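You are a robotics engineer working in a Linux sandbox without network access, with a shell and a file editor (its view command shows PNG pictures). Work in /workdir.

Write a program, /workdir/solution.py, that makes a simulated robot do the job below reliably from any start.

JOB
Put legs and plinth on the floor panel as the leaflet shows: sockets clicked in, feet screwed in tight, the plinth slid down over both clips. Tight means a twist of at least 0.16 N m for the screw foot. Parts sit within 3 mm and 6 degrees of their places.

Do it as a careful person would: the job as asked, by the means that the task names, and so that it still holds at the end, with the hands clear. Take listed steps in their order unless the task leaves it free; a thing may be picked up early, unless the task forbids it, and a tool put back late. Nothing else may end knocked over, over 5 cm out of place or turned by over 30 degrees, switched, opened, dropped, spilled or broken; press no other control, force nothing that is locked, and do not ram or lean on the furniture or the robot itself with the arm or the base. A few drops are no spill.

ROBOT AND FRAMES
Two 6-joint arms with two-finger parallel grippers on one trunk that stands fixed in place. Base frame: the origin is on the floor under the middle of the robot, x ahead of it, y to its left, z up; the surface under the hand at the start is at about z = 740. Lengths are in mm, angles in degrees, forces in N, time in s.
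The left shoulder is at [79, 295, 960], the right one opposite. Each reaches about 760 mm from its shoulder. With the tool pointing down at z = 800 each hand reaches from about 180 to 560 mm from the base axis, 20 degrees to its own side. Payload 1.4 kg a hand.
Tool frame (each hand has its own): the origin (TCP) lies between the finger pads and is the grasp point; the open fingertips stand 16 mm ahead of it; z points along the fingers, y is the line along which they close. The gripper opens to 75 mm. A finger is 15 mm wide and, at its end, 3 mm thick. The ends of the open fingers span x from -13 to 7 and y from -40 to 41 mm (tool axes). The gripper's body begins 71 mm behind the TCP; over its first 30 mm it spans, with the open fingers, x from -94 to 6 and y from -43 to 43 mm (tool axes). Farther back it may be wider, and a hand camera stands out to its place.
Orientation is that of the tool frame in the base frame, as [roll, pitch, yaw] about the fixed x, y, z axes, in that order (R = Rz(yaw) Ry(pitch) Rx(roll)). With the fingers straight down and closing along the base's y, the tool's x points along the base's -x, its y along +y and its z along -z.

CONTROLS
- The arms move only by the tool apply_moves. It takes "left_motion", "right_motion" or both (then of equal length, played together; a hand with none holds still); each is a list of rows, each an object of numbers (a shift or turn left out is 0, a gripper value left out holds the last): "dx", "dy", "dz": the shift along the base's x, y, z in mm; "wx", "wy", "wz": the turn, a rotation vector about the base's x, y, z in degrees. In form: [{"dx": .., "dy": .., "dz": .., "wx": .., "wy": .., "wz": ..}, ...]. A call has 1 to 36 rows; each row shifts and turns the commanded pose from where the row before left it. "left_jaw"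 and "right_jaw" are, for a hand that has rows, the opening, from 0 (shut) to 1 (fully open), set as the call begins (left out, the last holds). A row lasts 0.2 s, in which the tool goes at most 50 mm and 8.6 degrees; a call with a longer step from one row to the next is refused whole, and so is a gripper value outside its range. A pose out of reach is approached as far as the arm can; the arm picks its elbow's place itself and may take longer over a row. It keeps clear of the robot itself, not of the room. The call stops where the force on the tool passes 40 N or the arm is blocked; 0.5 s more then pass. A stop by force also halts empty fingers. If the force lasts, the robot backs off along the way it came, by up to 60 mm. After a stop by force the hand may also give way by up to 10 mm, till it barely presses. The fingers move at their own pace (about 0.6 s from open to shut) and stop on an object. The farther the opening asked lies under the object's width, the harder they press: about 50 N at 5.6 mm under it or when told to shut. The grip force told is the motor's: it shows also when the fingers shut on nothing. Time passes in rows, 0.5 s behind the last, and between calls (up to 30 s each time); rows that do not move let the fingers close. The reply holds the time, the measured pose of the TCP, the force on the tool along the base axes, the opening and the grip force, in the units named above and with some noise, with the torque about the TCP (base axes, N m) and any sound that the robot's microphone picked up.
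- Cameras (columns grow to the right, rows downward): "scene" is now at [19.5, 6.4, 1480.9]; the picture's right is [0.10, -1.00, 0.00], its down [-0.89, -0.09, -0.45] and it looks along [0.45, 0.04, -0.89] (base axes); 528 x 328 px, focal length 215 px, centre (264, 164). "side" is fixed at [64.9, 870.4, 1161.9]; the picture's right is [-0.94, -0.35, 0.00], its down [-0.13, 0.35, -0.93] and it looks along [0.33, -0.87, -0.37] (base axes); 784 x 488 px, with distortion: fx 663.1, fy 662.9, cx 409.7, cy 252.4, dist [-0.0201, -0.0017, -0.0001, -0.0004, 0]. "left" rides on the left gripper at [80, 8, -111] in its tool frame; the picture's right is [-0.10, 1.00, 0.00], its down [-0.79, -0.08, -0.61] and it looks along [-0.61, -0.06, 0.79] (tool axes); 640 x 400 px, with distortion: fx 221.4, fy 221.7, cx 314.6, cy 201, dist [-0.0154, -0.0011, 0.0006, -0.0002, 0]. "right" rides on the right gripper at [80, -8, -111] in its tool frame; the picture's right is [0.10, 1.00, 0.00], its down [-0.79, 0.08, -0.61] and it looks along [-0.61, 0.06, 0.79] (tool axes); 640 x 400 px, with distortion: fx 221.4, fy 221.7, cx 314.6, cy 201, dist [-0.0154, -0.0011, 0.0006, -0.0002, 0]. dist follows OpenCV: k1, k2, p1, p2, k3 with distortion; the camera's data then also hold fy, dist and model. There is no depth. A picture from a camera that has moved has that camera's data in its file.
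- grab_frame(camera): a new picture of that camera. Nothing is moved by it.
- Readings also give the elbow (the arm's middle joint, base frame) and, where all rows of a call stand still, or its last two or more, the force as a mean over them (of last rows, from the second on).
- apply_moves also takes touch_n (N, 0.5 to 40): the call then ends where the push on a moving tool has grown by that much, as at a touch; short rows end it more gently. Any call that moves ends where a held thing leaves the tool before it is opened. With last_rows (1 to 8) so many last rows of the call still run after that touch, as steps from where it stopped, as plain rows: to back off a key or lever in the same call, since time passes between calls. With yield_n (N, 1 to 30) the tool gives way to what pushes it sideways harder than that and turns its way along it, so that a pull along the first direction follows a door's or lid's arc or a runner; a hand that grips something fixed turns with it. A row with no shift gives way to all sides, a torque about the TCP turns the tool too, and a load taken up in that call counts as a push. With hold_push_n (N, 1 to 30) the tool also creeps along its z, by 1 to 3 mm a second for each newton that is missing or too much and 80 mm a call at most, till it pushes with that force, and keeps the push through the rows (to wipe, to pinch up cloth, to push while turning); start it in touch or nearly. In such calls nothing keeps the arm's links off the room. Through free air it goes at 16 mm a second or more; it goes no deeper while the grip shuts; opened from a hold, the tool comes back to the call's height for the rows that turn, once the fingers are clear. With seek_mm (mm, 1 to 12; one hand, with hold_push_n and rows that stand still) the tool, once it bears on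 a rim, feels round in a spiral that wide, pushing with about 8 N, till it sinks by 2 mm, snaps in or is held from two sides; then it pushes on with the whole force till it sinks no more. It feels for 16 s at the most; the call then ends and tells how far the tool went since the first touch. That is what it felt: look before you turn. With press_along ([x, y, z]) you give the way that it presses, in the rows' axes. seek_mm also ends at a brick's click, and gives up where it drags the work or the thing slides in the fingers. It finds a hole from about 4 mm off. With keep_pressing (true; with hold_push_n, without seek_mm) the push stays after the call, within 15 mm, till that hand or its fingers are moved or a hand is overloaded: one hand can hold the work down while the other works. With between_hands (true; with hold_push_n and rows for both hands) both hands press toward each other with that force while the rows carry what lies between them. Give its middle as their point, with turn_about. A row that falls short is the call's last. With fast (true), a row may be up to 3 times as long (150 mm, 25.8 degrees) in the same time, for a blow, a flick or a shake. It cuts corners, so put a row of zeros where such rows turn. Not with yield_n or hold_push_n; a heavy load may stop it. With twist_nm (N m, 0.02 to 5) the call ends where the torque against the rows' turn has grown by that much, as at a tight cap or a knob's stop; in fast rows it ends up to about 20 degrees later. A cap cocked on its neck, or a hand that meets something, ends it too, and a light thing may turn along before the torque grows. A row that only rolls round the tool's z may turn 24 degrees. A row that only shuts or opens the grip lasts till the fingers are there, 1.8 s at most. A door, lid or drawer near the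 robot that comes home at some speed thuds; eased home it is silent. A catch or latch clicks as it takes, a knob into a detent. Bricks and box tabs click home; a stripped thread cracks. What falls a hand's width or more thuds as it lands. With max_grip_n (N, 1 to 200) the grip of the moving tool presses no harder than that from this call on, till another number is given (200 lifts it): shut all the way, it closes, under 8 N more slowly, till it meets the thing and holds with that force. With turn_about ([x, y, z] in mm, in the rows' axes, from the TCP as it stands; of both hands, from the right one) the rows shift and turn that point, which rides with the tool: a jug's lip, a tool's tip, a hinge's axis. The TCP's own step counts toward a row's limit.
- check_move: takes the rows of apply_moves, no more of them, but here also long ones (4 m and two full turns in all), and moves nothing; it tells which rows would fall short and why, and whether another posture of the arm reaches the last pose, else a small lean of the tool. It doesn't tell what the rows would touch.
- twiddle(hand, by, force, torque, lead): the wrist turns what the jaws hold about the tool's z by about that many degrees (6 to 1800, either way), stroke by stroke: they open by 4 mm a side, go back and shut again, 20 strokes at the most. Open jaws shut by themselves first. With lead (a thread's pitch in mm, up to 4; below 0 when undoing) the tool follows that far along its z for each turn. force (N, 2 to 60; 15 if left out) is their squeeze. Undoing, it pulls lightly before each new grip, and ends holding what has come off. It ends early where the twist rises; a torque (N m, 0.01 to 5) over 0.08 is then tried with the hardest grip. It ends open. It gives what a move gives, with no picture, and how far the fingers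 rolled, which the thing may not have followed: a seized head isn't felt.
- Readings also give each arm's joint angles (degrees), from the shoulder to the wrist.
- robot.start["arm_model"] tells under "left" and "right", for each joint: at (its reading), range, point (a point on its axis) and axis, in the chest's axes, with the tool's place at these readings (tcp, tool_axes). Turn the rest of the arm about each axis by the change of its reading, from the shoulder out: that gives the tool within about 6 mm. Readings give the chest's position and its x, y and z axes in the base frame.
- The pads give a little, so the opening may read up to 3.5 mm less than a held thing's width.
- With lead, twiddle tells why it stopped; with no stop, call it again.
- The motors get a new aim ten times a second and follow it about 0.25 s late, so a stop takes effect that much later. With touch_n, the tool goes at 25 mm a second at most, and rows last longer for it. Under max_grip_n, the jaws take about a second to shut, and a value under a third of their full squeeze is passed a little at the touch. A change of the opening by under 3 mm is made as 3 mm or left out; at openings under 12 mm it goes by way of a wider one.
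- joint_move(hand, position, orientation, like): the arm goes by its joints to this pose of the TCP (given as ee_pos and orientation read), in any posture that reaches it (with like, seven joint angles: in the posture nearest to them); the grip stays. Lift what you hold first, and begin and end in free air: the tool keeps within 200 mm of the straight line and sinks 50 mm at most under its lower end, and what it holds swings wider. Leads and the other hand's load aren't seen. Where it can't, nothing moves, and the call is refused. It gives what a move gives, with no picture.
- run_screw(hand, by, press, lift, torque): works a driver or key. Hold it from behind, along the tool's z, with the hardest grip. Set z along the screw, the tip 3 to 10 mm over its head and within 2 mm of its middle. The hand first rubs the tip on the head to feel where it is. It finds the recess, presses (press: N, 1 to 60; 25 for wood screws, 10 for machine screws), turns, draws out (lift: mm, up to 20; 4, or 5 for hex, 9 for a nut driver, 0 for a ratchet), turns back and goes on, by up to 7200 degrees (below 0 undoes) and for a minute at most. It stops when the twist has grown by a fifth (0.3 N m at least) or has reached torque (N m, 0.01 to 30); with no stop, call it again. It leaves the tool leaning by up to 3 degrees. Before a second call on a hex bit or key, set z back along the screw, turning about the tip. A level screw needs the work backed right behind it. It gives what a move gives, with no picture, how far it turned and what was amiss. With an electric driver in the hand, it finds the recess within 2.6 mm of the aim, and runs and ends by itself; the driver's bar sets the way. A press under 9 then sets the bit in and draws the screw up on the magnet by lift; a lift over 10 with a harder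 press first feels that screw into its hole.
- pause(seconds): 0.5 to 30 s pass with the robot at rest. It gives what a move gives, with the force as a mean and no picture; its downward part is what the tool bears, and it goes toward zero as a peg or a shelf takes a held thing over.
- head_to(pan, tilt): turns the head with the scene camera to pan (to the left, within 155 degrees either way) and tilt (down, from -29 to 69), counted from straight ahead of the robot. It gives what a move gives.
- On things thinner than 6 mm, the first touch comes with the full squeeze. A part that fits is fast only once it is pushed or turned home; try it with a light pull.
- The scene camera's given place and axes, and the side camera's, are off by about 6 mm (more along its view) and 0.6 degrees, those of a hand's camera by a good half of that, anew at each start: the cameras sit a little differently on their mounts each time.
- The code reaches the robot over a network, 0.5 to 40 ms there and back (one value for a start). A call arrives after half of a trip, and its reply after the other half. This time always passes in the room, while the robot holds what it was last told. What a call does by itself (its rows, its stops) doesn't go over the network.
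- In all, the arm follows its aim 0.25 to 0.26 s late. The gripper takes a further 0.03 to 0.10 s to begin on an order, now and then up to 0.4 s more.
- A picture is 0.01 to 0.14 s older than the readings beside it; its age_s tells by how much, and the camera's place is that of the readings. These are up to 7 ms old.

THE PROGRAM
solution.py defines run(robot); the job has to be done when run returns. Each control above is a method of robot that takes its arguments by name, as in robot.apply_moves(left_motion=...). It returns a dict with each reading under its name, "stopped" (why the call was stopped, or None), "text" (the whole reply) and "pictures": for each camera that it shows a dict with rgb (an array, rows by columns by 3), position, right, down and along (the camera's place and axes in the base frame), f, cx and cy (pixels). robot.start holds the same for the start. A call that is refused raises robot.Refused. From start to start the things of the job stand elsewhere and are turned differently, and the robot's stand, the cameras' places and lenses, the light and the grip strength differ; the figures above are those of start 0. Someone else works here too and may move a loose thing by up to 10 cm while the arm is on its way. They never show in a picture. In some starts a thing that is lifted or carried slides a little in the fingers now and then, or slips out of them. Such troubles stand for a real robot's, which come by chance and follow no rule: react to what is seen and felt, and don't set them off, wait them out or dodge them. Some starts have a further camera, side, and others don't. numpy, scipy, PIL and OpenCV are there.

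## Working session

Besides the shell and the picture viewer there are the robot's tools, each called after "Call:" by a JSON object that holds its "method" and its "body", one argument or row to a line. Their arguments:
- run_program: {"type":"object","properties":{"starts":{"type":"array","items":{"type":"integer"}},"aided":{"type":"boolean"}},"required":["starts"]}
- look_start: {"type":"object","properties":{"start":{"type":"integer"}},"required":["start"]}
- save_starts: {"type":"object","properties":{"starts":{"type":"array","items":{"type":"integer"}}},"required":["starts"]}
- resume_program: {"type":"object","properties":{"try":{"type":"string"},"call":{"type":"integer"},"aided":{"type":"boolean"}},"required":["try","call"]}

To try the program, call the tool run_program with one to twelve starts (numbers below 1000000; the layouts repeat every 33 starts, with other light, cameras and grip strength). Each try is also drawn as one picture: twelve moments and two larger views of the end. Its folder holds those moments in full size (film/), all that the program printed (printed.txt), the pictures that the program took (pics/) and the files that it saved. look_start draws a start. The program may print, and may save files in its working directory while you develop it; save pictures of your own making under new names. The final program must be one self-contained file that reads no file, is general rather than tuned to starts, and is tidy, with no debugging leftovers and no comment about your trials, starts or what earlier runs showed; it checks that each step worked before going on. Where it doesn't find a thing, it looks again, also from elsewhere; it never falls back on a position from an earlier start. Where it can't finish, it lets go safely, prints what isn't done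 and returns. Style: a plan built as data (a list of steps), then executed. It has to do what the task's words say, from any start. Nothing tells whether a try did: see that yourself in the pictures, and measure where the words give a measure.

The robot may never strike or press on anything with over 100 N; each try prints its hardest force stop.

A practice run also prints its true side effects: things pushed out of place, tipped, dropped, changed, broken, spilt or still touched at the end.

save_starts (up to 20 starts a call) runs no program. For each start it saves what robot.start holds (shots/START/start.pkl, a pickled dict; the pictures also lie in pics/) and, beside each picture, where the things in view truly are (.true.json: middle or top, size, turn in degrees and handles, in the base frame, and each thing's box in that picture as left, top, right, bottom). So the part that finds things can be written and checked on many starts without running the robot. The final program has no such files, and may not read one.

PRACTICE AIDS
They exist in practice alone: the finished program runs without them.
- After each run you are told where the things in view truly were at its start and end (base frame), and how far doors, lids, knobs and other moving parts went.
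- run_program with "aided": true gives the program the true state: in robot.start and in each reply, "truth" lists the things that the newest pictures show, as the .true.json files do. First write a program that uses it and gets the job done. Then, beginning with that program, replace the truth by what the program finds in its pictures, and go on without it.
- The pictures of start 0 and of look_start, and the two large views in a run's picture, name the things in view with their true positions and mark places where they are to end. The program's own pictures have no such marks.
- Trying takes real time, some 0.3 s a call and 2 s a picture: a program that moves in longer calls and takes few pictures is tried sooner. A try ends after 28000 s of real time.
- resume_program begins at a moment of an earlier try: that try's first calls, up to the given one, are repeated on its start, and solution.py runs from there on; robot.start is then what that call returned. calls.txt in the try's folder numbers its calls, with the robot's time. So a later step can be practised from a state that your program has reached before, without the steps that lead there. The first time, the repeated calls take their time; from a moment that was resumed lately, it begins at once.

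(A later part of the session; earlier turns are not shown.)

```bash
cd /workdir && cat src/75_fitting.py
```

```text
# ---------------------------------------------------------------- putting parts in

SEARCHES = {  # how far a part swings sideways (mm) and is turned (degrees) in each round of feeling for the way in
    SOCKETS: ((6, 0), (8, 0), (10, 0), (10, 3), (10, -3), (12, 0), (12, 5), (12, -5)),
    TUBES: ((6, 0), (8, 0), (8, 7), (9, 0), (8, -7), (8, -15), (8, -23), (8, -31), (9, -19), (9, -7), (9, 4), (8, 13),
            (8, 21)),
    CLIPS: ((6, 0), (8, 0), (10, 0), (10, 0), (12, 0), (12, 0), (14, 0)),
    FEET: ((6, 0), (8, 0), (10, 0), (10, 0), (12, 0), (12, 0)),
}
SHAKES = ((2, 0), (3, 5), (4, 8), (7, 8), (12, 5))  # push (N) and swing (mm) for a part that sticks on its way down
PRESSES = (8, 14, 19, 23, 27, 31, 35, 38)
MOST_LAG = 135  # the robot takes an arm that trails its aim by much more for blocked
PANEL_WITHIN, PANEL_DRAWN_TO = 445, 405


def choose_part(bench, slot):
    """The loose part that is easiest to bring to a slot, its first move, and the ways that it may end."""
    kind = slot.kind
    parts = [part for part in bench.loose if part.kind is kind and slot.has_entered(bench.panel, part.place)]
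    if not parts:
        parts, slot.turned = [part for part in bench.loose if part.kind is kind], 0
    ends = [Site(place, kind.entry + 20, pressed=kind is SOCKETS) for place in slot.poses(bench.panel)]
    if not parts:
        raise Setback(f"no {kind.name} was found")
    for direct in (True, False):
        moves = [bench.plan_move(part, ends, regrasp=False) if direct else plan_way(bench, part, ends) for part in parts]
        options = sorted((option for option in zip(parts, moves) if option[1]), key=lambda option: option[1].cost)
        if options and (not direct or options[0][1].cost < 2 * REGRASP_COST):
            return *options[0], ends
    raise Setback(f"no way was found to bring a {kind.name} to its place")


def cross(radius, direction):
    return [np.r_[turn(UP * angle)[:, 0] * radius, 0, 0, 0] for angle in (direction, direction + 90)]


def stir_about(hold, slot, seat, inside):
    """Go through the rounds of the search till the part is inside. Where it sinks or catches, push harder."""
    for count, (radius, yaw) in enumerate(SEARCHES[slot.kind]):
        for push in (2.5, 3.5, 5):
            height = hold.height_over(seat)
            if height < inside:
                return
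            goal = raised(seat, min(slot.kind.entry, height)) @ yawed(yaw)
            hold.stir(goal, -UP * push, cross(radius, 34 * count))
            lag = step_to(goal, hold.place)[5]
            if hold.height_over(seat) > height - 1 and abs(lag) < 2:
                hold.steer(goal)
                break
            yaw += lag


def feel_way_in(hold, slot, seat):
    """Rest the part on what takes it and stir it about till it drops in. Gives the seat as it was felt."""
    entry, slot.tried = slot.kind.entry, True
    inside = entry - {SOCKETS: 3, TUBES: 9}.get(slot.kind, 6)  # a tube also sinks a little when its flats don't match
    hold.carry_to(raised(seat, entry + 18))
    for _ in range(3):
        seat = hold.sight(slot, seat)
        hold.glide(raised(seat, entry + 7), mm=6)
        seat = hold.sight(slot, seat, 0.4)
        hold.settle(raised(seat, entry + 4))
        hold.glide(raised(seat, entry - 3), -UP * 2.5, mm=3)
        stir_about(hold, slot, seat, inside)
        seat = hold.sight(slot, seat, 0.4)
        step = step_to(seat, hold.place)
        if step[2] < inside + 1 and slot.kind.in_line(step):
            return nudged(seat, step * (1, 1, 0, 0, 0, slot.kind is not CLIPS))
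        hold.arm.relax()
        hold.glide(raised(hold.place, entry + 18 - step[2]))
    raise Setback(f"{slot.name} didn't find its way in")


def work_down(hold, seat, sideways=NO_FORCE):
    """Slide a part down to its seat, shaking it the harder the more it sticks. Tells whether it got there."""
    along, across, about = np.r_[seat[:3, 0], 0, 0, 0], np.r_[seat[:3, 1], 0, 0, 0], np.r_[0, 0, 0, UP]
    ways = {PLINTHS: (along, along), TUBES: (along, across, about)}.get(hold.part.kind, (along, across))
    level = 0
    for _ in range(25):
        (push, swing), height = SHAKES[level], hold.height_over(seat)
        lower, force = raised(seat, max(height - 14, -1)), sideways - UP * push
        if swing:
            hold.stir(lower, force, swing * np.array(ways))
        else:
            hold.glide(lower, force, mm=5)
        level += hold.height_over(seat) > height - 2
        if hold.height_over(seat) < 1 or level == len(SHAKES) or (level > 1 and hold.height_over(seat) < 2.5):
            break
    return hold.height_over(seat) < 2.5


def true_up(hold, slot, seat, watcher=None):
    """Shift and turn a part that has play in its seat till it is seen in the middle of that."""
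    for _ in range(4):
        seat = hold.sight(slot, seat, 0.4, watcher)
        step = step_to(hold.place, seat) * ((1, 1, 0, 0, 0, 0) if watcher else (0, 0, 0, 0, 0, 1))
        if np.linalg.norm(step) < 1.5:
            break
        step = np.clip(step, -5, 5)
        hold.play([hold.arm.aim + hold.joints_at(nudged(hold.place, step)) - hold.joints_at(hold.place)] * 2)
    return seat


def click_in(hold, slot, seat):
    """Press a socket ever harder till it snaps home. Tells whether it is in."""
    arm, start = hold.arm, hold.arm.joints
    strain = arm.build.strain(start, hold.place[:3, 3], -UP)
    arm.sounds.clear()
    for force in PRESSES:
        path = joint_path(arm, [arm.aim, start + strain * force], 12, 3)
        path = path[np.linalg.norm(arm.build.tool(path)[:, :3, 3] - arm.tool[:3, 3], axis=1) < MOST_LAG]
        if arm.sounds or not len(path):
            break
        try:
            hold.play(path)
        except Stopped:
            break
    snapped = any("snap" in sound for sound in arm.sounds)
    arm.relax()
    seat = hold.sight(slot, seat, 0.4)
    return hold.height_over(seat) < (3.5 if snapped else 1.2)


def leave_in(hold, slot, watcher=None):
    """Let go of a part in its slot, and see that it stays as it should."""
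    bench, part = hold.bench, hold.part
    hold.let_go(slot.kind.entry + 20)
    bench.loose.remove(part)
    slot.part = part
    bench.check(slot, watcher or hold.arm)


def put_in(bench, slot):
    hold, seat = fetch(bench, *choose_part(bench, slot), slot)
    if not slot.has_entered(bench.panel, hold.place):
        seat = feel_way_in(hold, slot, seat)
    hold.caught = True
    if slot.kind is SOCKETS:
        slot.fast = click_in(hold, slot, seat)
        if not slot.fast:
            raise Setback(f"{slot.name} didn't click in")
    else:
        work_down(hold, seat)
    if slot.kind is CLIPS:
        true_up(hold, slot, seat)
    leave_in(hold, slot)


def hang_plinth(bench, slot):
    """Set the plinth's face against the clips' tabs and slide it down, while the other hand's camera watches."""
    hold, seat = fetch(bench, *choose_part(bench, slot), slot)
    watcher, out, entry = bench.other(hold.arm), seat[:3, 1], slot.kind.entry
    if not slot.has_entered(bench.panel, hold.place):
        hold.carry_to(shifted(seat, UP * (entry + 23) + out * 14))
    hold.part.place = hold.place
    bench.watch(watcher, carry(seat, box((-149, -105, 105, 149), (0,), (0, 30, 70))), -out)
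    for _ in range(3):
        for gap, spread in ((14, 1), (4, 0.5)) if not slot.has_entered(bench.panel, hold.place) else ():
            seat = hold.sight(slot, seat, spread, watcher)
            hold.glide(shifted(seat, UP * entry + out * gap), mm=5)
            hold.settle(shifted(seat, UP * entry + out * gap))
        hold.glide(shifted(seat, UP * min(entry, hold.height_over(seat)) - out * 1.5), -out * 2.5, mm=3)
        if work_down(hold, shifted(seat, -out * 1.5), -out * 2):
            hold.glide(seat, -UP * 2, mm=3)
            seat = true_up(hold, slot, seat, watcher)
            hold.caught = slot.holds(seat, hold.place, leeway=1.3)
            if hold.caught:
                return leave_in(hold, slot, watcher)
        hold.stir(raised(seat, entry), NO_FORCE, [np.r_[seat[:3, 0] * 5, 0, 0, 0]] * 2)
        hold.glide(shifted(seat, UP * (entry + 23) + out * 14))
    raise Setback("the plinth didn't slide down over the clips")


def draw_panel_near(bench, slot):
    """Slide the panel toward the robot by a socket that is fast in it, so that the far legs can be pressed."""
    part = slot.part
    goal = shifted(part.place, (PANEL_DRAWN_TO - bench.panel[0, 3], 0, 0))
    ends = [Site(goal, PICK_LIFT, pressed=True)]
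    move = bench.plan_move(part, ends, regrasp=False)
    if move is None:
        raise Setback("no grasp was found by which to draw the panel nearer")
    hold = take(bench, part, come_over(bench, part, move, lambda: bench.plan_move(part, ends, regrasp=False)))
    hold.caught, start = True, hold.place
    goal = shifted(start, goal[:3, 3] - part.place[:3, 3])
    for place in [*between(start, goal, rows_needed(start, goal, 12, 5)), goal, goal]:
        aim = hold.arm.aim + hold.joints_at(nudged(hold.place, np.clip(step_to(hold.place, place), -15, 15))) - hold.arm.joints
        if hold.arm.distance_to(hold.arm.build.tool(aim)) < MOST_LAG / 1.5:
            hold.play(joint_path(hold.arm, [hold.arm.aim, aim], 5, 2))
    hold.arm.relax()
    bench.move_panel(hold.place @ inverse(start) @ bench.panel)
    hold.let_go()
    bench.surveyed = False
```

```bash
cd /workdir && cat src/00_head.py src/20_parts.py src/55_finding.py
```

```text
import contextlib
import functools
import itertools
import math
from collections.abc import Callable
from dataclasses import dataclass

import cv2
import numpy as np
from scipy import ndimage
from scipy.optimize import least_squares
from scipy.spatial import ConvexHull
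from scipy.spatial.transform import Rotation
# ---------------------------------------------------------------- the parts
# Each part's frame has its z axis up as the part is to end, and its origin on the face that seats.

TABLE_Z, TRAY_Z, PANEL_Z = 740.0, 749.5, 758.0
LEG_PLACES = ((-105, 80), (105, 80), (-105, -100), (105, -100))  # the first two: plinth side (+y)
PEG_OFFSETS = (-25, 25)
PEG_LENGTH, PLATE, BOSS_TOP = 10, 4, 25.3
HEX_LENGTH, TUBE_LENGTH = 18.5, 90
CLIP_HEIGHT, TAB_END = 14, 37
FOOT_HEIGHT, DISC = 42, 12
BOARD = 16

HOLES = np.array([(x, y + offset, 0) for x, y in LEG_PLACES for offset in PEG_OFFSETS], float)
PANEL = Shape([box((-149, 149), (-150, 150), (-18, 0))], [(ring(5, 0, 16) + hole, UP) for hole in HOLES], 5)
SOCKET = Shape(
    [box((-26.5, 26.5), (-34.5, 34.5), (0.1, PLATE - 0.1)), prism(20.8, PLATE - 0.1, BOSS_TOP),
     *(prism(4.5, -PEG_LENGTH, 0, 24) + (0, y, 0) for y in PEG_OFFSETS)],
    [(ring(16.7, BOSS_TOP, 6, 30), UP)])
TUBE = Shape([prism(15, 0, HEX_LENGTH, 6, 30), prism(16.5, HEX_LENGTH, TUBE_LENGTH)], [(ring(12.3, TUBE_LENGTH), UP)])
CLIP_RING = Shape([prism(21, 0, CLIP_HEIGHT)])
CLIP_TAB = Shape([box((-3.5, 3.5), (21, TAB_END - 3), (3, 11)),
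                  box((-10, 10), (TAB_END - 3, TAB_END), (0, CLIP_HEIGHT))])
CLIP = Shape([*CLIP_RING.solids, *CLIP_TAB.solids], [(ring(16.8, CLIP_HEIGHT), UP), (ring(16.8, 0), -UP)])
FOOT = Shape([prism(27, FOOT_HEIGHT - DISC, FOOT_HEIGHT), np.r_[ring(9, 0), prism(11.7, 2.7, FOOT_HEIGHT - DISC)]])
PLINTH = Shape(
    [box((-149, 149), (0, BOARD), (0, 100)),
     *(box((x + side * 4.7, x + side * 14.7), (-9, 0), (21, 51)) for x in (-105, 105) for side in (-1, 1))], spacing=5)


@dataclass(eq=False)
class Kind:
    """A sort of part."""

    name: str
    shape: Shape
    count: int
    colour: str
    period: float  # it is the same again after this turn about its z axis
    rests: tuple  # (share, least, greatest) tilt of its z axis as it may lie about
    stands: tuple  # turns from upright in which it can be set down
    seat: float  # height of its origin over the panel when it has been put in
    entry: float  # height over the seat at which it first meets what takes it
    weight: float = 0.3

    @property
    def middle(self):
        return (self.shape.corners.min(0) + self.shape.corners.max(0)) / 2

    @property
    def round(self):
        return self.period <= 60

    def in_line(self, step):
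        """Whether a part that is this step away from its seat can be inside of what takes it."""
        play, tilt = (4.5, 5.5) if self in (SOCKETS, PLINTHS) else (12, 8)
        return np.hypot(*step[:2]) < play and np.hypot(*step[3:5]) < tilt


UPRIGHT = (0, 0, 0)
SOCKETS = Kind("socket", SOCKET, 4, "dark", 180, ((4, 0, 4), (5, 8, 48), (1, 60, 110), (1, 176, 180)),
               ((0, 24, 0), (0, -24, 0)), 0, PEG_LENGTH)
TUBES = Kind("tube", TUBE, 4, "grey", 60, ((2, 0, 3), (4, 88, 92), (2, 10, 170), (1, 177, 180)),
             (UPRIGHT, (90, 0, 0), (0, 90, 0)), 6, 20)
CLIPS = Kind("clip", CLIP, 2, "orange", 360, ((1, 0, 3), (2, 3, 28)), (UPRIGHT,), 26, 70)
FEET = Kind("foot", FOOT, 4, "dark", 20, ((3, 0, 3), (3, 55, 70), (1, 5, 175), (1, 177, 180)),
            (UPRIGHT, (62, 0, 0), (0, 62, 0), (98, 0, 0), (0, 98, 0)), 80, 16)
PLINTHS = Kind("plinth", PLINTH, 1, "blue", 360, ((3, 0, 2), (3, 88, 92), (1, 5, 85)), (UPRIGHT,), 0, 27, weight=3.0)
KINDS = (SOCKETS, TUBES, CLIPS, FEET, PLINTHS)
THREAD_LENGTH, THREAD_TURN = 12, 1440


@dataclass(eq=False)
class Part:
    kind: Kind
    place: np.ndarray


@dataclass(eq=False)
class Slot:
    """A part's place on the panel. fast: the part in it has been clicked or screwed home; turned: by how far."""

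    name: str
    kind: Kind
    spot: tuple
    part: Part = None
    fast: bool = False
    turned: float = 0
    tried: bool = False
    doubts: int = 0

    @property
    def done(self):
        return self.part is not None and (self.fast or self.kind is not FEET)

    def poses(self, panel):
        """The ways that a part can sit in it."""
        sunk = THREAD_LENGTH * self.turned / THREAD_TURN
        return [panel @ pose((*self.spot, self.kind.seat - sunk), (0, 0, yaw)) for yaw in range(0, 360, self.kind.period)]

    def nearest(self, panel, place):
        return min(self.poses(panel), key=lambda seat: abs(step_to(seat, place)[5]))

    def has_entered(self, panel, place):
        """Whether a part at that place has found its way in, though it may not be home."""
        step = step_to(self.nearest(panel, place), place)
        return step[2] < self.kind.entry - 2.5 and self.kind.in_line(step)

    def holds(self, seat, place, leeway=1.0):
        """Whether a part at that place is home."""
        limits = np.array([3, 3, 3, 4, 4, 180 if self.kind.round else 3 if self.kind is CLIPS else 4])
        step = step_to(seat, place)
        step[2] = max(step[2], step[2] / 2)
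        return bool((np.abs(step) < leeway * limits).all())


@functools.cache
def panel_with(slots):
    """The panel and the parts in these slots as one shape."""
    things = [(PANEL, pose()), *((slot.kind.shape, slot.poses(pose())[0]) for slot in slots)]
    return Shape([carry(place, solid) for shape, place in things for solid in shape.solids],
                 [(carry(place, loop), normal) for shape, place in things for loop, normal in shape.rims], 4)
# ---------------------------------------------------------------- finding loose parts


def soft(value, width):
    return np.clip(0.5 + value / width, 0, 1)


def panel_white(views, panel):
    points = carry(panel, box(range(-120, 121, 20), range(-120, 121, 20), (0,)))
    values = [sample(v.image, v.project(points))[v.inside(v.project(points)) & ~v.hidden(points)] for v in views]
    return np.median(np.concatenate(values), axis=0)


def colour_maps(view):
    """How much each pixel has each kind's colour (0 to 255), and where the hand isn't in the way."""
    if not hasattr(view, "maps"):
        red, green, blue = np.moveaxis(np.log((view.image + 8) / (view.arm.white + 8)), 2, 0)
        blueness = cv2.GaussianBlur(blue - red, (0, 0), 1.0)
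        neutral = soft(blueness + 0.17 - 0.06 * np.minimum(green + 0.8, 0), 0.12) * soft(0.3 - blueness, 0.15)
        free = np.ones(green.shape, np.float32)
        shape, tool = view.covers[0]
        for solid in shape.solids:
            cv2.fillConvexPoly(free, cv2.convexHull(view.project(carry(tool, solid)).round().astype(np.int32)), 0)
        maps = {
            "dark": neutral * soft(-0.85 - green, 0.3),
            "grey": neutral * soft(3 * blueness.clip(0) - green - 0.33, 0.15) * (0.5 + 0.5 * soft(green + 1.2, 0.3)),
            "white": soft(0.16 - np.abs(blueness), 0.1) * soft(green + 0.45, 0.2),
            "blue": soft(blueness - 0.1, 0.12) * soft(-0.4 - green, 0.2),
            "orange": soft(red - green - 0.45, 0.15) * soft(-blueness - 0.7, 0.25),
            "free": cv2.erode(free, np.ones((7, 7), np.uint8), borderValue=0),
        }
        view.maps = {name: (255 * values).astype(np.uint8) for name, values in maps.items()}
    return view.maps


def colour_at(view, colour, points):
    """The colour's value at points, and the weight that each value deserves."""
    maps, pixels = colour_maps(view), view.project(points)
    return sample(maps[colour], pixels) / 255, sample(maps["free"], pixels) / 255 * view.inside(pixels)


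def seek_panel(slots, panel, views):
    """The panel's pose, with the parts in these slots, after it has been moved by a hand's width or two."""
    border, outward = PANEL_OUTLINE
    cues = [("white", border - 8 * outward, 1), ("white", border + 14 * outward, -1)]
    cues += [(slot.kind.colour, carry(slot.poses(pose())[0], (slot.kind.shape.points[::40] + slot.kind.middle) / 2), 0.2)
             for slot in slots]

    def score(places):
        return sum(weight * np.multiply(*colour_at(view, colour, carry(places, points))).mean(1)
                   for view in views for colour, points, weight in cues)

    rough = scatter_search(score, panel, doubt((55, 55, 0.1, 0.1, 0.1, 25)), 1500, 5, 1)[0]
    return see_panel(panel_with(slots), rough, views, [])


def colour_peaks(colour, views, leaflet):
    """Spots over the table that have the colour from all sides, the strongest first."""
    axes = np.arange(180, leaflet[0, 3] + 20, 7), np.arange(-640, 660, 7), np.arange(TABLE_Z + 7, 850, 14)
    points = np.stack(np.meshgrid(*axes, indexing="ij"), -1)
    total, weight = np.zeros(points.shape[:3]), np.full(points.shape[:3], 0.15)
    for view in views:
        value, free = colour_at(view, colour, points)
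        sight = points - view.camera[:3, 3]
        free *= (300 / np.linalg.norm(sight, axis=-1)) ** 2
        misled = view.hidden((points + 3 * sight)[value > 0.2], [(LEAFLET, leaflet), (BASE_PLATE, pose())])
        free[value > 0.2] *= np.where(misled, 0.1, 1)
        total, weight = total + value * free, weight + free
    filled = ndimage.gaussian_filter((total / weight) ** 3, (1.3, 1.3, 0.5))
    column = filled.max(2)
    peaks = np.argwhere((column == ndimage.maximum_filter(column, 7)) & (column > 0.1))
    peaks = sorted(map(tuple, peaks), key=lambda peak: -column[peak])
    return [points[peak][filled[peak].argmax()] for peak in peaks]


def best_views(kind, views, point, others=()):
    """The nearest views that show what lies about a point."""
    reach, count = (90, 9) if kind is PLINTHS else (18, 5)
    around = point + prism(reach, -8, 8, 5)
    merits = [np.mean(colour_at(view, "free", around)[1] * ~view.hidden(around, others)) ** 1.5
              / np.linalg.norm(view.camera[:3, 3] - point) for view in views]
    return [views[k] for k in np.argsort(merits)[::-1][:count] if merits[k] > 0]


def contour_score(kind, places, views, band):
    """For many poses: how well the kind's colour lies just inside the outline and not outside."""
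    shape = kind.shape
    points, first, second = (a[::3] for a in (shape.points, shape.first, shape.second))
    total, weight = np.zeros(len(places)), np.full(len(places), 3.0)
    for view in views:
        eyes = carry(inverse(places), [view.camera[:3, 3]])[:, 0]
        facing = [eyes @ normals.T > (points * normals).sum(1) for normals in (first, second)]
        which, edge = np.nonzero(facing[0] ^ facing[1])
        outward = unit(np.cross(points[edge] - eyes[which], shape.tangents[::3][edge]))
        outward *= band * np.sign((outward * (first + second)[edge]).sum(1))[:, None]
        pairs = carry(places[which], np.stack([points[edge] - 0.7 * outward, points[edge] + outward], 1))
        values, free = colour_at(view, kind.colour, pairs)
        free = free.min(1) * shape.lengths[::3][edge]
        total += np.bincount(which, free * (values[:, 0] - 0.6 * values[:, 1]), len(places))
        weight += np.bincount(which, 0.8 * free + 0.2 * shape.lengths[::3][edge], len(places))
    return total / weight


def colour_evidence(kind, views, place):
    return 0.35 * contour_score(kind, place[None], views, 2.5)[0]


def locate_part(kind, guess, views, covariance, others, tries):
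    return locate(kind.shape, guess, views, covariance, others, tries, functools.partial(colour_evidence, kind, views))


def lowest(kind, places):
    return carry(places, kind.shape.corners)[..., 2].min(-1)


def resting_poses(kind, spot, count):
    """Random poses in which a part of the kind could rest about a spot."""
    random = np.random.default_rng(0)
    shares, least, greatest = np.array(kind.rests, float).T
    rest = random.choice(len(shares), count, p=shares / shares.sum())
    spin = random.choice((0, 180), count) if kind is PLINTHS else random.uniform(0, 360, count)
    angles = np.c_[random.uniform(0, 360, count), random.uniform(least[rest], greatest[rest]), spin]
    places = np.tile(np.eye(4), (count, 1, 1))
    places[:, :3, :3] = Rotation.from_euler("ZXZ", angles, True).as_matrix()
    reach = np.ptp(kind.shape.corners, axis=0) / 5
    places[:, :3, 3] = spot - places[:, :3, :3] @ kind.middle
    places[:, :3, 3] += (places[:, :3, :3] @ random.normal(0, reach, (count, 3))[..., None])[..., 0]
    places[:, 2, 3] += random.choice((TABLE_Z, TRAY_Z, TRAY_Z, PANEL_Z), count) - lowest(kind, places)
    return places


def rail_evidence(place, views, others):
    """Above zero if the plinth's dark rails show where this pose has them, below if blue board does."""
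    marks = box((-115, -95, 95, 115), (-7,), (27, 36, 45))
    rails = np.stack([carry(place, marks + (shift, 0, 0)) for shift in (-5, 0, 5)])
    total, weight = 0.0, 2.0
    for view in views:
        frontal = unit(view.camera[:3, 3] - rails[1]) @ -place[:3, 1]
        (board, free), (dark, _) = colour_at(view, "blue", rails), colour_at(view, "dark", rails)
        beside = np.multiply(*colour_at(view, "blue", carry(place, marks * (0.62, 0, 1))))
        trust = np.maximum(frontal - 0.15, 0) * free * beside * ~view.hidden(rails[1], others)
        rail = dark * (1 - board)
        total, weight = total + (trust * (0.75 * rail - 0.25 * board)).sum(1), weight + (trust * (rail + board)).sum(1)
    return np.max(total / weight)


def tab_evidence(place, views, others):
    """Above zero if a clip's tab shows where this pose has it, below if something else does."""
    tab = np.r_[box((-8, -4, 0, 4, 8), (TAB_END - 1.5,), (3, 7, 11)), box((-1.5, 1.5), (25, 28, 31), (7,))]
    total = 0.0
    for view in views:
        points = carry(place, tab)
        value, free = colour_at(view, "orange", points)
        eye = carry(inverse(place), view.camera[:3, 3])
        apart = ~CLIP_RING.hides(2 * tab - eye, eye, 1.5) & ~view.hidden(points, others)
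        total += (free * apart) @ (value - 0.4)
    return total / len(tab) / math.sqrt(len(views))


def bore_evidence(place, views, others):
    """Above zero if a tube's dark bore shows where this pose has it, below if its closed end does."""
    bore, rim = carry(place, ring(6, TUBE_LENGTH, 6)), carry(place, ring(14.4, TUBE_LENGTH, 12))
    total, weight = 0.0, 0.3
    for view in views:
        frontal = unit(view.camera[:3, 3] - bore.mean(0)) @ place[:3, 2]
        if frontal > 0.35 and view.inside(view.project(rim)).all() and not view.hidden(bore, others).any():
            inner, outer = (np.median(sample(view.image, view.project(points))[:, 1]) + 8 for points in (bore, rim))
            total, weight = total + frontal * min(math.log(outer / inner) - 0.4, 0.4), weight + frontal
    return total / weight


def turned_alikes(kind, place, views, others):
    """Poses that differ from this one by a turn about the part's axis, which its outline hardly shows."""
    yaws = {SOCKETS: (45, 90, 135), TUBES: (-20, 20)}.get(kind, ())
    if kind is CLIPS:
        evidence = np.array([tab_evidence(place @ yawed(yaw), views, others) for yaw in range(0, 360, 8)])
        peaks = np.flatnonzero(evidence == ndimage.maximum_filter1d(evidence, 5, mode="wrap"))
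        yaws = 8 * peaks[np.argsort(-evidence[peaks])[:3]]
    return [place @ yawed(yaw) for yaw in yaws]


def flipped_alikes(kind, place):
    """Poses in which a part is the other way round, and fills about the same room."""
    flips = {TUBES: [((0, 0, (TUBE_LENGTH + end) / 2), (180, 0, 0)) for end in (0, HEX_LENGTH)],
             FEET: [((0, 0, FOOT_HEIGHT - DISC / 2), (180, 0, 0))],
             PLINTHS: [((0, BOARD / 2, 50), flip) for flip in 180 * np.eye(3)]}.get(kind, ())
    return [place @ pose(centre, flip) @ inverse(pose(centre)) for centre, flip in flips]


def look_alikes(kind, place, views, others):
    return flipped_alikes(kind, place) + turned_alikes(kind, place, views, others)


def way_round(place, views, others):
    """A plinth's pose, flipped if its rails clearly show that it is the other way round."""
    places = [place, *flipped_alikes(PLINTHS, place)]
    return max(places, key=lambda other: rail_evidence(other, views, others) + 0.12 * (other is place)
               + 0.02 * (other[:3, 2] @ place[:3, 2]))


def likeliest(kind, fits, views, others, favour=0.0):
    """The best of some fits of look-alikes, with a favour to the first."""
    usual = max(30, *(fit.seen for fit in fits))

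    def merit(fit):
        value = fit.evidence(usual) + colour_evidence(kind, views, fit.place) + favour * (fit is fits[0])
        if kind is TUBES:
            value += 0.4 * bore_evidence(fit.place, views, others)
        if kind is PLINTHS:
            outward = np.sign(fit.place[1, 3]) * fit.place[1, 2]  # the way that it is likely to have fallen
            value += rail_evidence(fit.place, views, others) - 0.1 * (fit.place[2, 2] < -0.5) + 0.03 * outward
        return value + (0.5 * tab_evidence(fit.place, views, others) if kind is CLIPS else 0)

    return max(fits, key=merit)


def fit_near(kind, spot, views, others):
    """The best fit of a part of the kind about a spot, and its merit by edges and colour."""
    views = best_views(kind, views, spot, others)
    size = np.ptp(kind.shape.corners, axis=0).max()
    random = np.random.default_rng(0)
    places = resting_poses(kind, spot, 1200)
    for level, keep in enumerate((40, 20, 10, 6)):
        scores = contour_score(kind, places, views, size / 12 * 0.75 ** level + 1)
        scores -= np.clip(np.abs(lowest(kind, places) - TRAY_Z) - 11, 0, None) / 40
        places = places[np.argsort(-scores)[:keep]]
        if scores.max() < 0.2:
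            return places[0], 0.0
        if keep > 6:
            steps = random.normal(0, np.repeat([size / 16 + 1, 700 / size], 3) * 0.55 ** level, (400, 6))
            centred = places[np.arange(400) % keep] @ pose(kind.middle)
            places = np.r_[places, nudged(centred, steps) @ pose(-kind.middle)]

    def merit(fit):
        return fit.support + contour_score(kind, fit.place[None], views, 3)[0] + 0.12 * (kind is PLINTHS)

    def fitted(starts, reaches):
        return [fit_edges(kind.shape, start, views, (8, 12), reaches, others) for start in starts]

    best = max(fitted(places, (5, 4, 3, 3)), key=merit)
    if kind is PLINTHS:
        best = max(fitted([best.place @ pose((x, 0, 0)) for x in range(-48, 49, 8)], (4, 3, 2)), key=merit)
    best = likeliest(kind, fitted([best.place, *look_alikes(kind, best.place, views, others)], (4, 3, 3)), views, others)
    best, = fitted([best.place], (3, 2, 2))
    return best.place, merit(best)


def overlap(kind, place, obstacles):
    """The share of a part's edges that would lie inside other things."""
    points = carry(place, kind.shape.points[::4])
    return np.mean(gaps(points[:, None], obstacles) < 0.5)


def find_parts(wanted, views, panel, leaflet, known):
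    """(merit, part) for loose parts apart from the known things, at most so many of each kind as wanted says."""
    known = [(LEAFLET, leaflet), *known]
    found, sure, lacking = [], list(known), dict(wanted)
    for colour in ("dark", "blue", "orange", "grey"):
        kinds = [kind for kind in wanted if kind.colour == colour]
        spots = colour_peaks(colour, views, leaflet) if kinds else ()
        unexplained = (spot for spot in spots if gaps(spot[None, None], sure)[0] > 3)
        for spot in itertools.islice(unexplained, 2 * sum(wanted[kind] for kind in kinds) + 4):
            fits = [(kind, *fit_near(kind, spot, views, [(PANEL, panel), *sure])) for kind in kinds]
            found += [(merit, Part(kind, place)) for kind, place, merit in fits]
            kind, place, merit = max(fits, key=lambda fit: fit[2])
            if merit > 1.05:
                sure.append((kind.shape, place))
                lacking[kind] -= 1
            if all(lacking[kind] <= 0 for kind in kinds):
                break
    chosen = []
    for merit, part in sorted(found, key=lambda entry: -entry[0]):
        taken = [*known, *((other.kind.shape, other.place) for _, other in chosen)]
        needed = sum(other.kind is part.kind for _, other in chosen) < wanted[part.kind]
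        if merit > 0.45 and needed and overlap(part.kind, part.place, taken) < 0.1:
            chosen.append((merit, part))
    return chosen
```

```bash
cd /workdir && cat src/65_bench.py src/45_room.py
```

```text
# ---------------------------------------------------------------- knowing what is where

LOOKOUTS = ((470, 230, 930, 0, 25), (360, 230, 920, 0, 0), (260, 240, 930, 0, -12),
            (270, 450, 930, 10, -12), (370, 450, 920, 0, 0), (470, 430, 930, 0, 25))  # x, y, z, yaw, pitch
PARKING = (270, 430, 960, 20, 5)
RESTING_SPOTS = ((0, -10), (0, -85), (0, 55), (-85, -10), (85, -10))  # on the panel, between the legs
UNSEEN_THINGS = Shape([box((150, 900), (-700, 700), (700, 858))], spacing=900)
BUMP = Shape([box((-7, 7), (-7, 7), (-30, 0))], spacing=50)


def posture(arm, x, y, z, yaw, pitch):
    return arm.build.joints(shifted(pointing(yaw * arm.side, pitch), (x, y * arm.side, z)))


def leg_slots(kind, count=4):
    return [Slot(f"{kind.name} {k + 1}", kind, spot) for k, spot in enumerate(LEG_PLACES[:count])]


def centre_of(part):
    return carry(part.place, part.kind.middle)


def gap_from(kind, place, obstacles):
    return gaps(carry(place, kind.shape.points[::3])[None], obstacles)[0]


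class Bench:
    """The two arms, and what is known of the panel and the parts."""

    def __init__(self, robot):
        self.robot = robot
        self.arms = [Arm(robot, "left", 1), Arm(robot, "right", -1)]
        self.panel = self.leaflet = self.hold = None
        self.loose, self.bumps, self.setbacks = [], [], 0
        self.calibrated = self.surveyed = self.inspected = False
        self.plinth_slot = Slot("the plinth", PLINTHS, (0, LEG_PLACES[0][1] + TAB_END + 1.5))
        self.slots = [*leg_slots(SOCKETS), *leg_slots(TUBES), *leg_slots(CLIPS, 2), self.plinth_slot, *leg_slots(FEET)]

    def other(self, arm):
        return self.arms[arm is self.arms[0]]

    @property
    def parts(self):
        return self.loose + [slot.part for slot in self.slots if slot.part]

    def things(self, but=None):
        """Shapes and poses of the parts."""
        return [(part.kind.shape, part.place) for part in self.parts if part is not but]

    def obstacles(self, but=None, wary=False):
        """wary: things may stand where they aren't known to."""
        obstacles = [(BASE_PLATE, pose()), *self.bumps, *self.things(but)]
        if self.panel is not None:
            obstacles += [(PANEL, self.panel), (LEAFLET, self.leaflet)]
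        return obstacles + [(UNSEEN_THINGS, pose())] * wary

    def missing(self):
        counts = {kind: kind.count - sum(part.kind is kind for part in self.parts) for kind in KINDS}
        return {kind: count for kind, count in counts.items() if count}

    def entered_by(self, part):
        return [slot for slot in self.slots if slot.kind is part.kind and slot.has_entered(self.panel, part.place)]

    def over_panel(self, part, margin=0):
        return np.abs(carry(inverse(self.panel), centre_of(part))[:2]).max() < 150 + margin

    def in_the_way(self, slot):
        room = [(slot.kind.shape, slot.poses(self.panel)[0])]
        others = [part for part in self.loose if slot not in self.entered_by(part)]
        near = [part for part in others if gap_from(part.kind, part.place, room) < 14]
        return [part for part in near if not part.kind is slot.kind is PLINTHS]

    def unseat(self, slot):
        self.loose.append(slot.part)
        slot.part, slot.fast = None, False

    # -- moving empty hands

    def go(self, arm, joints, opening=FULL_OPENING, wary=False):
        travel(arm, joints, self.obstacles(wary=wary) + body_of(self.other(arm)), opening)

    def park(self, arm, wary=False):
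        goal = posture(arm, *PARKING)
        if np.abs(arm.aim - goal).max() > 2:
            self.go(arm, goal, wary=wary)

    def watch(self, arm, marks, facing, screens=()):
        """Post a hand where its camera sees marks past the screens; if it is held up, farther from the other arm."""
        for elbow_room in (110, 150, 190):
            obstacles = self.obstacles() + body_of(self.other(arm), elbow_room)
            for joints in viewpoints(arm, marks, obstacles, 1, facing, screens=screens):
                with contextlib.suppress(Stopped):
                    return self.go(arm, joints)
        raise Setback(f"there is no room for the {arm.name} hand's camera")

    def pictures(self, arm, postures):
        self.park(self.other(arm), wary=True)
        for joints in postures:
            with contextlib.suppress(Stopped):
                self.go(arm, joints, wary=True)
            yield arm.look()

    def pictures_of(self, arm, marks, count, pool):
        return self.pictures(arm, viewpoints(arm, marks, self.obstacles(wary=True), count, pool=pool, seed=self.setbacks))

    def lookout_pictures(self, arm):
        """Pictures of the table on the arm's side; after each setback, from somewhat other places."""
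        spread = np.array([25, 45, 0, 20, 4]) * bool(self.setbacks)
        lookouts = LOOKOUTS + np.random.default_rng(self.setbacks).uniform(-spread, spread, (len(LOOKOUTS), 5))
        postures = [posture(arm, *lookout) for lookout in lookouts]
        return list(self.pictures(arm, [joints for joints in postures if joint_room(joints) > 1]))

    # -- the panel

    def calibrate(self):
        """Find the panel, and by it the errors of both arms. Gives the pictures that were taken."""
        for arm in self.arms:
            self.park(arm, wary=True)
        for pan, tilt in ((0, 62), (12, 55), (-12, 68)):
            self.robot.head_to(pan=pan - 3 * self.setbacks, tilt=tilt - 2 * self.setbacks)
            view = View(self.robot.grab_frame(camera="scene")["pictures"]["scene"])
            panel = find_panel(view)
            leaflet = None if panel is None else find_leaflet(view, panel)
            if leaflet is not None:
                break
        if panel is None:
            raise Setback("the floor panel wasn't found")
        self.panel = panel
        self.leaflet = pose((panel[0, 3] + 280, panel[1, 3], TABLE_Z)) if leaflet is None else leaflet
        calibration, views = Calibration(self.arms, panel), []
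        for arm in self.arms:
            sighted = 0
            for count in (8, 13):
                if sighted < 6:
                    for view in self.pictures_of(arm, carry(calibration.panel, PANEL_MARKS), count, 0.25):
                        sighted += bool(calibration.add(view))
                        views.append(view)
            if sighted < 6:
                raise Setback(f"the {arm.name} hand's camera didn't make out the floor panel")
            views += self.lookout_pictures(arm)
        self.panel = calibration.panel
        for view in views:
            view.arm.place_camera(view)
        for arm in self.arms:
            arm.white = panel_white([view for view in views if view.arm is arm], self.panel)
        self.calibrated = True
        return views

    def move_panel(self, seen):
        panel = pose((*seen[:2, 3], PANEL_Z), (0, 0, heading(seen[:, 0])))
        for slot in self.slots:
            if slot.part:
                slot.part.place = panel @ inverse(self.panel) @ slot.part.place
        self.panel = panel

    def measure_panel(self, view, but=None):
        """The panel's pose as one picture has it: what is left of the arm's errors shifts it as it does all else there."""
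        marks = tuple(slot for slot in self.slots if slot.kind in (SOCKETS, TUBES) and slot.part not in (None, but))
        others = [(part.kind.shape, part.place) for part in self.parts if all(slot.part is not part for slot in marks)]
        seen = see_panel(panel_with(marks), self.panel, [view], others)
        if seen is None:
            raise Setback("the floor panel isn't where it was")
        self.move_panel(seen)
        return seen

    # -- the parts

    def best_fit(self, part, guesses, views, slack, alikes):
        """The best fit about the guesses; with alikes, also about what looks like that."""
        kind, others = part.kind, self.things(part)

        def best_of(fit, starts):
            rivals = [locate_part(kind, start, views, doubt(slack, start), others, 8) for start in starts]
            return likeliest(kind, [fit, *rivals], views, others, 0.03)

        fit = best_of(locate_part(kind, guesses[0], views, doubt(slack, guesses[0]), others, 30), guesses[1:])
        if alikes and kind is PLINTHS:
            place = way_round(fit.place, views, others)
            return locate_part(kind, place, views, doubt(slack, place), others, 8)
        return best_of(fit, look_alikes(kind, fit.place, views, others)) if alikes else fit

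    def confirm(self, part, views, least=0.43, spread=1.0):
        """Refine a loose part's pose by pictures. Tells whether it is there."""
        kind, guesses, entered = part.kind, [part.place], self.entered_by(part)
        slack = (4, 4, 2.5, 1, 1, 2) if kind is PLINTHS else (4, 4, 2.5, 3, 3, 20 if kind is TUBES else 6)
        if entered:
            height = part.place[2, 3] - PANEL_Z - kind.seat
            heights = np.arange(-THREAD_LENGTH * (kind is FEET), max(height, 1), 6)
            guesses += [raised(part.place, other - height) for other in heights]
        fit = self.best_fit(part, guesses, views, spread * np.array(slack), kind is CLIPS or not entered)
        colour = np.clip(contour_score(kind, fit.place[None], views, 2.5)[0], 0, 0.5)
        there = fit.support + 0.3 * colour > least and fit.seen > 15
        if there:
            sunk = PANEL_Z - lowest(kind, fit.place)
            part.place = raised(fit.place, sunk * (0 < sunk < 6 and self.over_panel(part) and not entered))
        return there

    def sits(self, slot, views, panel, leeway, unseen=False):
        """Whether the pictures show the slot's part in its place. unseen: the answer if it is hidden in them."""
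        kind, seat = slot.kind, slot.nearest(panel, slot.part.place)
        slack = (2, 2, 2, 0.7, 0.7, 0.7) if kind is PLINTHS else (2.5, 2.5, 3.5, 2, 2, 4)
        stuck = [raised(seat, kind.entry * share) for share in (0.5, 1) if kind is TUBES]
        fit = self.best_fit(slot.part, [seat, *stuck], views, slack, kind in (TUBES, CLIPS))
        return unseen if fit.seen < 20 else fit.support > 0.33 / leeway and slot.holds(seat, fit.place, leeway)

    def check(self, slot, arm):
        """See that a part which has been let go sits as it should."""
        part = slot.part
        if slot.kind is CLIPS:
            tubes = [(TUBE, other.place) for other in self.parts if other.kind is TUBES]
            self.watch(arm, carry(slot.nearest(self.panel, part.place), CLIP_TAB.corners), UP, tubes)
        view = arm.look()
        leeway = 1 + 0.5 * (slot.kind is FEET) + slot.fast + 0.25 * slot.doubts
        if not self.sits(slot, [view], self.measure_panel(view, part), leeway, unseen=slot.fast):
            slot.doubts += 1
            self.unseat(slot)
            raise (Flaw if self.confirm(part, [view]) else Setback)(f"{slot.name} doesn't sit as it should")
        part.place = slot.nearest(self.panel, part.place)

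    def look_over_panel(self):
        """Find the panel again. Gives the pictures."""
        views = [view for arm in self.arms for view in self.pictures_of(arm, carry(self.panel, PANEL_MARKS), 3, 0.25)]
        seen = see_panel(PANEL, self.panel, views, self.things())
        if seen is None:
            seen = seek_panel(tuple(slot for slot in self.slots if slot.part), self.panel, views)
        if seen is None:
            raise Setback("the floor panel wasn't found again")
        self.move_panel(seen)
        return views

    def all_still_in(self, views):
        """Whether the uppermost parts on the panel sit as they should. Any that doesn't counts as loose again."""
        count = len(self.loose)
        for index, slot in reversed(list(enumerate(self.slots))):
            upper = [later for later in self.slots[index + 1:] if later.part and later.spot == slot.spot]
            hung = slot.kind is CLIPS and self.plinth_slot.part
            if slot.done and not upper and not self.sits(slot, views, self.panel, 6 if hung else 2, unseen=True):
                for undone in (slot, self.plinth_slot) if hung else (slot,):
                    self.unseat(undone)
        return len(self.loose) == count

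    def find_dropped_in(self, views):
        """A part that has left the fingers over its place may have slid in by itself."""
        for slot in self.slots:
            begun = slot.tried and not slot.part and not any(slot in self.entered_by(part) for part in self.loose)
            if begun and slot.kind in self.missing():
                part = Part(slot.kind, raised(slot.poses(self.panel)[0], slot.kind.entry - 4))
                if self.confirm(part, best_views(part.kind, views, centre_of(part), self.things()), 0.56):
                    self.loose.append(part)

    def find_loose(self, views):
        """Find all parts that aren't in yet; what the pictures leave in doubt is looked at from nearer."""
        self.loose = [part for part in self.loose
                      if self.confirm(part, best_views(part.kind, views, centre_of(part), self.things(part)), 0.56)]
        self.find_dropped_in(views)
        visited = []
        for least, closer in ((0.97, True), (0.85, True), (0.7, False)):
            found = find_parts(self.missing(), views, self.panel, self.leaflet, self.things())
            self.loose += [part for merit, part in found if merit > least]
            for kind, count in self.missing().items() if closer else ():
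                spots = [centre_of(part) for merit, part in found if part.kind is kind and merit <= least]
                spots += colour_peaks(kind.colour, views, self.leaflet)
                fresh = (spot for spot in spots if all(np.linalg.norm(spot - other) > 60 for other in visited)
                         and gaps(spot[None, None], [(LEAFLET, self.leaflet), *self.things()])[0] > 8)
                for spot in itertools.islice(fresh, count):
                    visited.append(spot)
                    marks = spot + ring(120 if kind is PLINTHS else 40, 0, 8)
                    views = views + list(self.pictures_of(self.arms[int(spot[1] < 0)], marks, 2, 0.04))

    def survey(self):
        if self.calibrated:
            near = self.look_over_panel()
            views = near + [view for arm in self.arms[::-1] for view in self.lookout_pictures(arm)]
        else:
            views = near = self.calibrate()
        self.find_loose(views)
        if not self.all_still_in(near):
            self.find_loose(views)
        self.surveyed = True

    def inspect(self):
        self.surveyed = self.inspected = self.all_still_in(self.look_over_panel())

    # -- planning moves

    def resting_sites(self, part):
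        """Where a part can be set down: on the panel, out of the way of all that is to go on it."""
        kind = part.kind
        others = self.things(part) + [(slot.kind.shape, slot.poses(self.panel)[0]) for slot in self.slots if not slot.part]
        turns = [turn(stand) for stand in kind.stands]
        spots = list(carry(self.panel, np.c_[RESTING_SPOTS, np.zeros(len(RESTING_SPOTS))]))
        if kind is TUBES and abs(tilt_of(part.place) - 90) < 20:
            axis = part.place[:3, 2]
            turns = [*turns[:1], turn(unit(np.cross(UP, axis)) * (90 - tilt_of(part.place))) @ part.place[:3, :3]]
        if kind is PLINTHS:
            others = self.things(part)
            if abs(tilt_of(part.place) - 90) < 8 and lowest(kind, part.place) < TABLE_Z + 5:
                spots.append(np.r_[centre_of(part)[:2], TABLE_Z])
        sites = []
        for spot, axes, yaw in itertools.product(spots, turns, range(0, 360, 30)):
            axes = turn(UP * (yaw + heading(self.panel[:, 0]))) @ axes
            place = pose(spot - axes @ kind.middle, axes)
            place = raised(place, spot[2] - lowest(kind, place))
            overhang = np.abs(carry(inverse(self.panel) @ place, kind.shape.corners)[:, :2]).max() - 150
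            if gap_from(kind, place, others) > 20 and (overhang < 15 or spot[2] == TABLE_Z):
                sites.append(Site(place))
        return sites

    def plan_move(self, part, ends, regrasp=True):
        """The first hop on a part's best way to one of the ends; with regrasp, also by way of rests."""
        grasps, hold = grasps_on(part.kind), self.hold
        chance = np.random.default_rng(self.setbacks).uniform(0, min(self.setbacks, 2), len(grasps.costs))
        grasps = Grasps(grasps.tools, grasps.widths, grasps.costs + chance)
        if hold:
            held = inverse(hold.inside) @ pose((0, 0, -2.5))  # fingers that reach too far down may touch
            grasps = Grasps(np.r_[grasps.tools, [held]], np.r_[grasps.widths, hold.width], np.r_[grasps.costs, 0])
        sites = [Site(part.place), *ends, *(self.resting_sites(part) if regrasp else ())]
        return best_move(self.arms, grasps, sites, len(ends), self.obstacles(part), hold and hold.arm) if ends else None
# ---------------------------------------------------------------- keeping clear

FAR = 40.0
BASE_PLATE = Shape([box((-200, 160), (-445, 445), (600, 882))], spacing=500)
ROBOT_BODY = Shape([*BASE_PLATE.solids, *(prism(62, 882, 985, 12) + (60, y, 0) for y in (-300, 300))], spacing=500)
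LEAFLET = Shape([np.r_[box((-12, 200), (-227, 227), (0,)), box((153, 200), (-227, 227), (270,))]], spacing=500)
TRAY_CLUTTER_Z = 766.0


@functools.cache
def hand_points(opening):
    """Points on the fingertips, and on the rest of the hand."""
    tips = np.concatenate(both_fingers(surface_points(FINGER_TIP, 7), opening))
    finger = np.r_[surface_points(FINGER, 14), surface_points(FINGER_BACK, 16)]
    rest = [*both_fingers(finger[finger[:, 2] < -12], opening),
            surface_points(PALM, 26), surface_points(CAMERA_STALK, 22)]
    return tips, np.concatenate(rest)


def gaps(points, obstacles):
    """For each cloud of points (n x m x 3), how near it comes to the obstacles."""
    flat = points.reshape(-1, 3)
    least = np.full(len(flat), FAR * 2)
    for shape, place in obstacles:
        corners = carry(place, shape.corners)
        near = np.arange(len(flat))
        for axis in (2, 0, 1):
            values = flat[near, axis]
            near = near[(values > corners[:, axis].min() - FAR * 2) & (values < corners[:, axis].max() + FAR * 2)]
        for first in range(0, len(near), 5000):
            some = near[first:first + 5000]
            least[some] = np.minimum(least[some], shape.distance(carry(inverse(place), flat[some])))
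    return least.reshape(points.shape[:-1]).min(-1)


def clearance(arm, joints, opening, obstacles):
    """How far the fingertips, and how far hand and forearm, keep from table and obstacles."""
    tools, places = arm.build.links(joints)
    _, elbow, knuckle, wrist = places.swapaxes(0, 1)
    tips, rest = (carry(tools, points) for points in hand_points(round(opening)))
    links = np.stack([wrist, wrist + 45 * tools[:, :3, 2], knuckle, (2 * knuckle + elbow) / 3], 1)
    tip_gap = np.minimum(gaps(tips, obstacles), tips[..., 2].min(1) - TABLE_Z + 2)
    over_tray = rest[..., 2].min(1) - TRAY_Z
    rest_gap = np.minimum(gaps(rest, obstacles), np.maximum(over_tray - 8.5, over_tray / 3))
    link_gap = np.minimum(gaps(links, obstacles), links[..., 2].min(1) - TRAY_CLUTTER_Z) - 42
    return np.minimum(tip_gap, FAR), np.minimum(np.minimum(rest_gap, link_gap), FAR - 5)


def lifted(arm, joints, level):
    """Joints that bring the tool up to a level: straight up while it reaches, then by the shoulder."""
    tool = arm.build.tool(joints)
    rise = max(0.0, level - tool[2, 3])
    for share in (1, 0.75, 0.5, 0.25, 0):
        result = arm.build.joints(raised(tool, rise * share))
        if joint_room(result) > 2:
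            break
    lever = np.hypot(tool[0, 3] - 80, tool[1, 3] - 300 * arm.side)
    return result - np.degrees(rise * (1 - share) / lever) * np.eye(6)[1]


def joint_path(arm, stops, mm=36, degrees=7):
    """Rows from one set of joint readings to the next, in none of which the tool goes farther than that."""
    path = []
    for a, b in zip(stops, stops[1:]):
        poses = arm.build.tool(np.linspace(a, b, 7))
        steps = np.array([step_to(p, q) for p, q in zip(poses, poses[1:])])
        count = 6 * (np.linalg.norm(steps.reshape(-1, 2, 3), axis=2) / (mm, degrees)).max()
        path += list(np.linspace(a, b, math.ceil(count) + 1)[1:])
    return np.array(path or [stops[-1]])


def route(arm, goal, obstacles, opening, load=None, margin=18):
    """A path of joint readings to the goal, as low as it can go clear of everything."""
    options = []
    for level in (0, 830, 860, 890, 920, 950, 980, 1020):
        stops = [arm.aim, lifted(arm, arm.aim, level), lifted(arm, goal, level), goal]
        path = np.r_[[arm.aim], joint_path(arm, stops, 14, 4)]
        room = np.minimum(*clearance(arm, path, opening, obstacles))
        if load is not None:
            points = carry(arm.build.tool(path), load)
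            room = np.minimum(room, np.minimum(gaps(points, obstacles), points[..., 2].min(1) - TRAY_CLUTTER_Z))
        places = arm.build.tool(path)[:, :3, 3]
        aside = np.linalg.norm(places[:, None, :2] - places[[0, -1], :2], axis=2)
        wanted = np.minimum(margin, (room[[0, -1]] - 2 + 0.3 * aside).min(1))
        options.append(((room - wanted).min(), level, stops))
        if options[-1][0] >= 0:
            break
    return eased(arm.aim, joint_path(arm, max(options)[2]))


def follow(arm, path, opening=None):
    """Go along a route through free air. Held up on the way, the arm backs off along it."""
    try:
        arm.play(path, opening)
    except Stopped:
        reached = np.abs(path - arm.joints).max(1).argmin()
        if arm.reply["stopped"] or "would meet" in arm.reply["text"] or arm.distance_to(arm.build.tool(path[-1])) > 30:
            if reached and "left the tool" not in arm.reply["text"]:
                arm.play(path[max(reached - 3, 0):reached][::-1])
            raise
        arm.aim = path[-1]  # it has only cut a corner at the end of its reach


def travel(arm, goal, obstacles, opening=FULL_OPENING):
    """Take an empty hand to the goal's joint readings."""
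    follow(arm, route(arm, goal, obstacles, max(opening, arm.opening)), opening)
    if arm.astray:
        arm.renew_aim()


def body_of(arm, elbow_room=110):
    """An arm as obstacles to the other."""
    tools, places = arm.build.links(arm.joints)
    centres = [*places[0], carry(tools[0], (-44, 0, -120))]
    balls = [np.r_[prism(radius, -radius / 2, radius / 2, 8), prism(radius / 2, -radius, radius, 4)] + centre
             for radius, centre in zip((60, elbow_room, 45, 45, 45), centres)]
    limbs = [np.r_[a, b] for a, b in itertools.pairwise(balls)]
    return [(hand_shape(round(arm.opening)), tools[0]), (Shape([CAMERA_STALK], spacing=500), tools[0]),
            (Shape(limbs, spacing=500), pose())]


def viewpoints(arm, marks, obstacles, count, facing=UP, pool=0.25, seed=0, screens=()):
    """Postures from which the hand's camera sees marks on a face well. Of the best share, the most unlike."""
    x, y, _ = marks.mean(0)
    low, high = (max(235, x - 300), y - 300, 890, -80, -20, -35), (max(300, x + 40), y + 300, 1000, 80, 45, 35)
    draws = np.random.default_rng(seed).uniform(low, high, (4000, 6))
    joints = arm.build.joints(np.array([shifted(pointing(*d[3:]), d[:3]) for d in draws if d[1] * arm.side > -100]))
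    joints = joints[(joint_room(joints) > 6) & (joints[:, 1] > -28)]  # folded up further, it is in its own way
    joints = joints[np.minimum(*clearance(arm, joints, FULL_OPENING, obstacles)) >= 30]
    merits = []
    for tool in arm.build.tool(joints):
        camera = tool @ arm.build.mount
        local = carry(inverse(camera), marks)
        shown = (np.abs(local[:, :2]) < local[:, 2:] * (1.25, 0.8)).all(1)
        shown &= ~hand_shape(75).hides(carry(inverse(tool), marks), arm.build.mount[:3, 3], 3)
        for shape, place in screens:
            shown &= ~shape.hides(carry(inverse(place), marks), carry(inverse(place), camera[:3, 3]), 3)
        merits.append(shown @ ((camera[:3, 3] - marks) @ facing / np.linalg.norm(local, axis=1) ** 1.3))
    joints = joints[np.argsort(merits)[::-1][:max(10, int(len(joints) * pool))]]
    chosen = list(joints[:1])
    while 0 < len(chosen) < count:
        chosen.append(joints[np.linalg.norm(joints[:, None] - chosen, axis=2).min(1).argmax()])
    ordered = [arm.aim]
    while chosen:
        ordered.append(chosen.pop(int(np.linalg.norm(chosen - ordered[-1], axis=1).argmin())))
    return ordered[1:]
```

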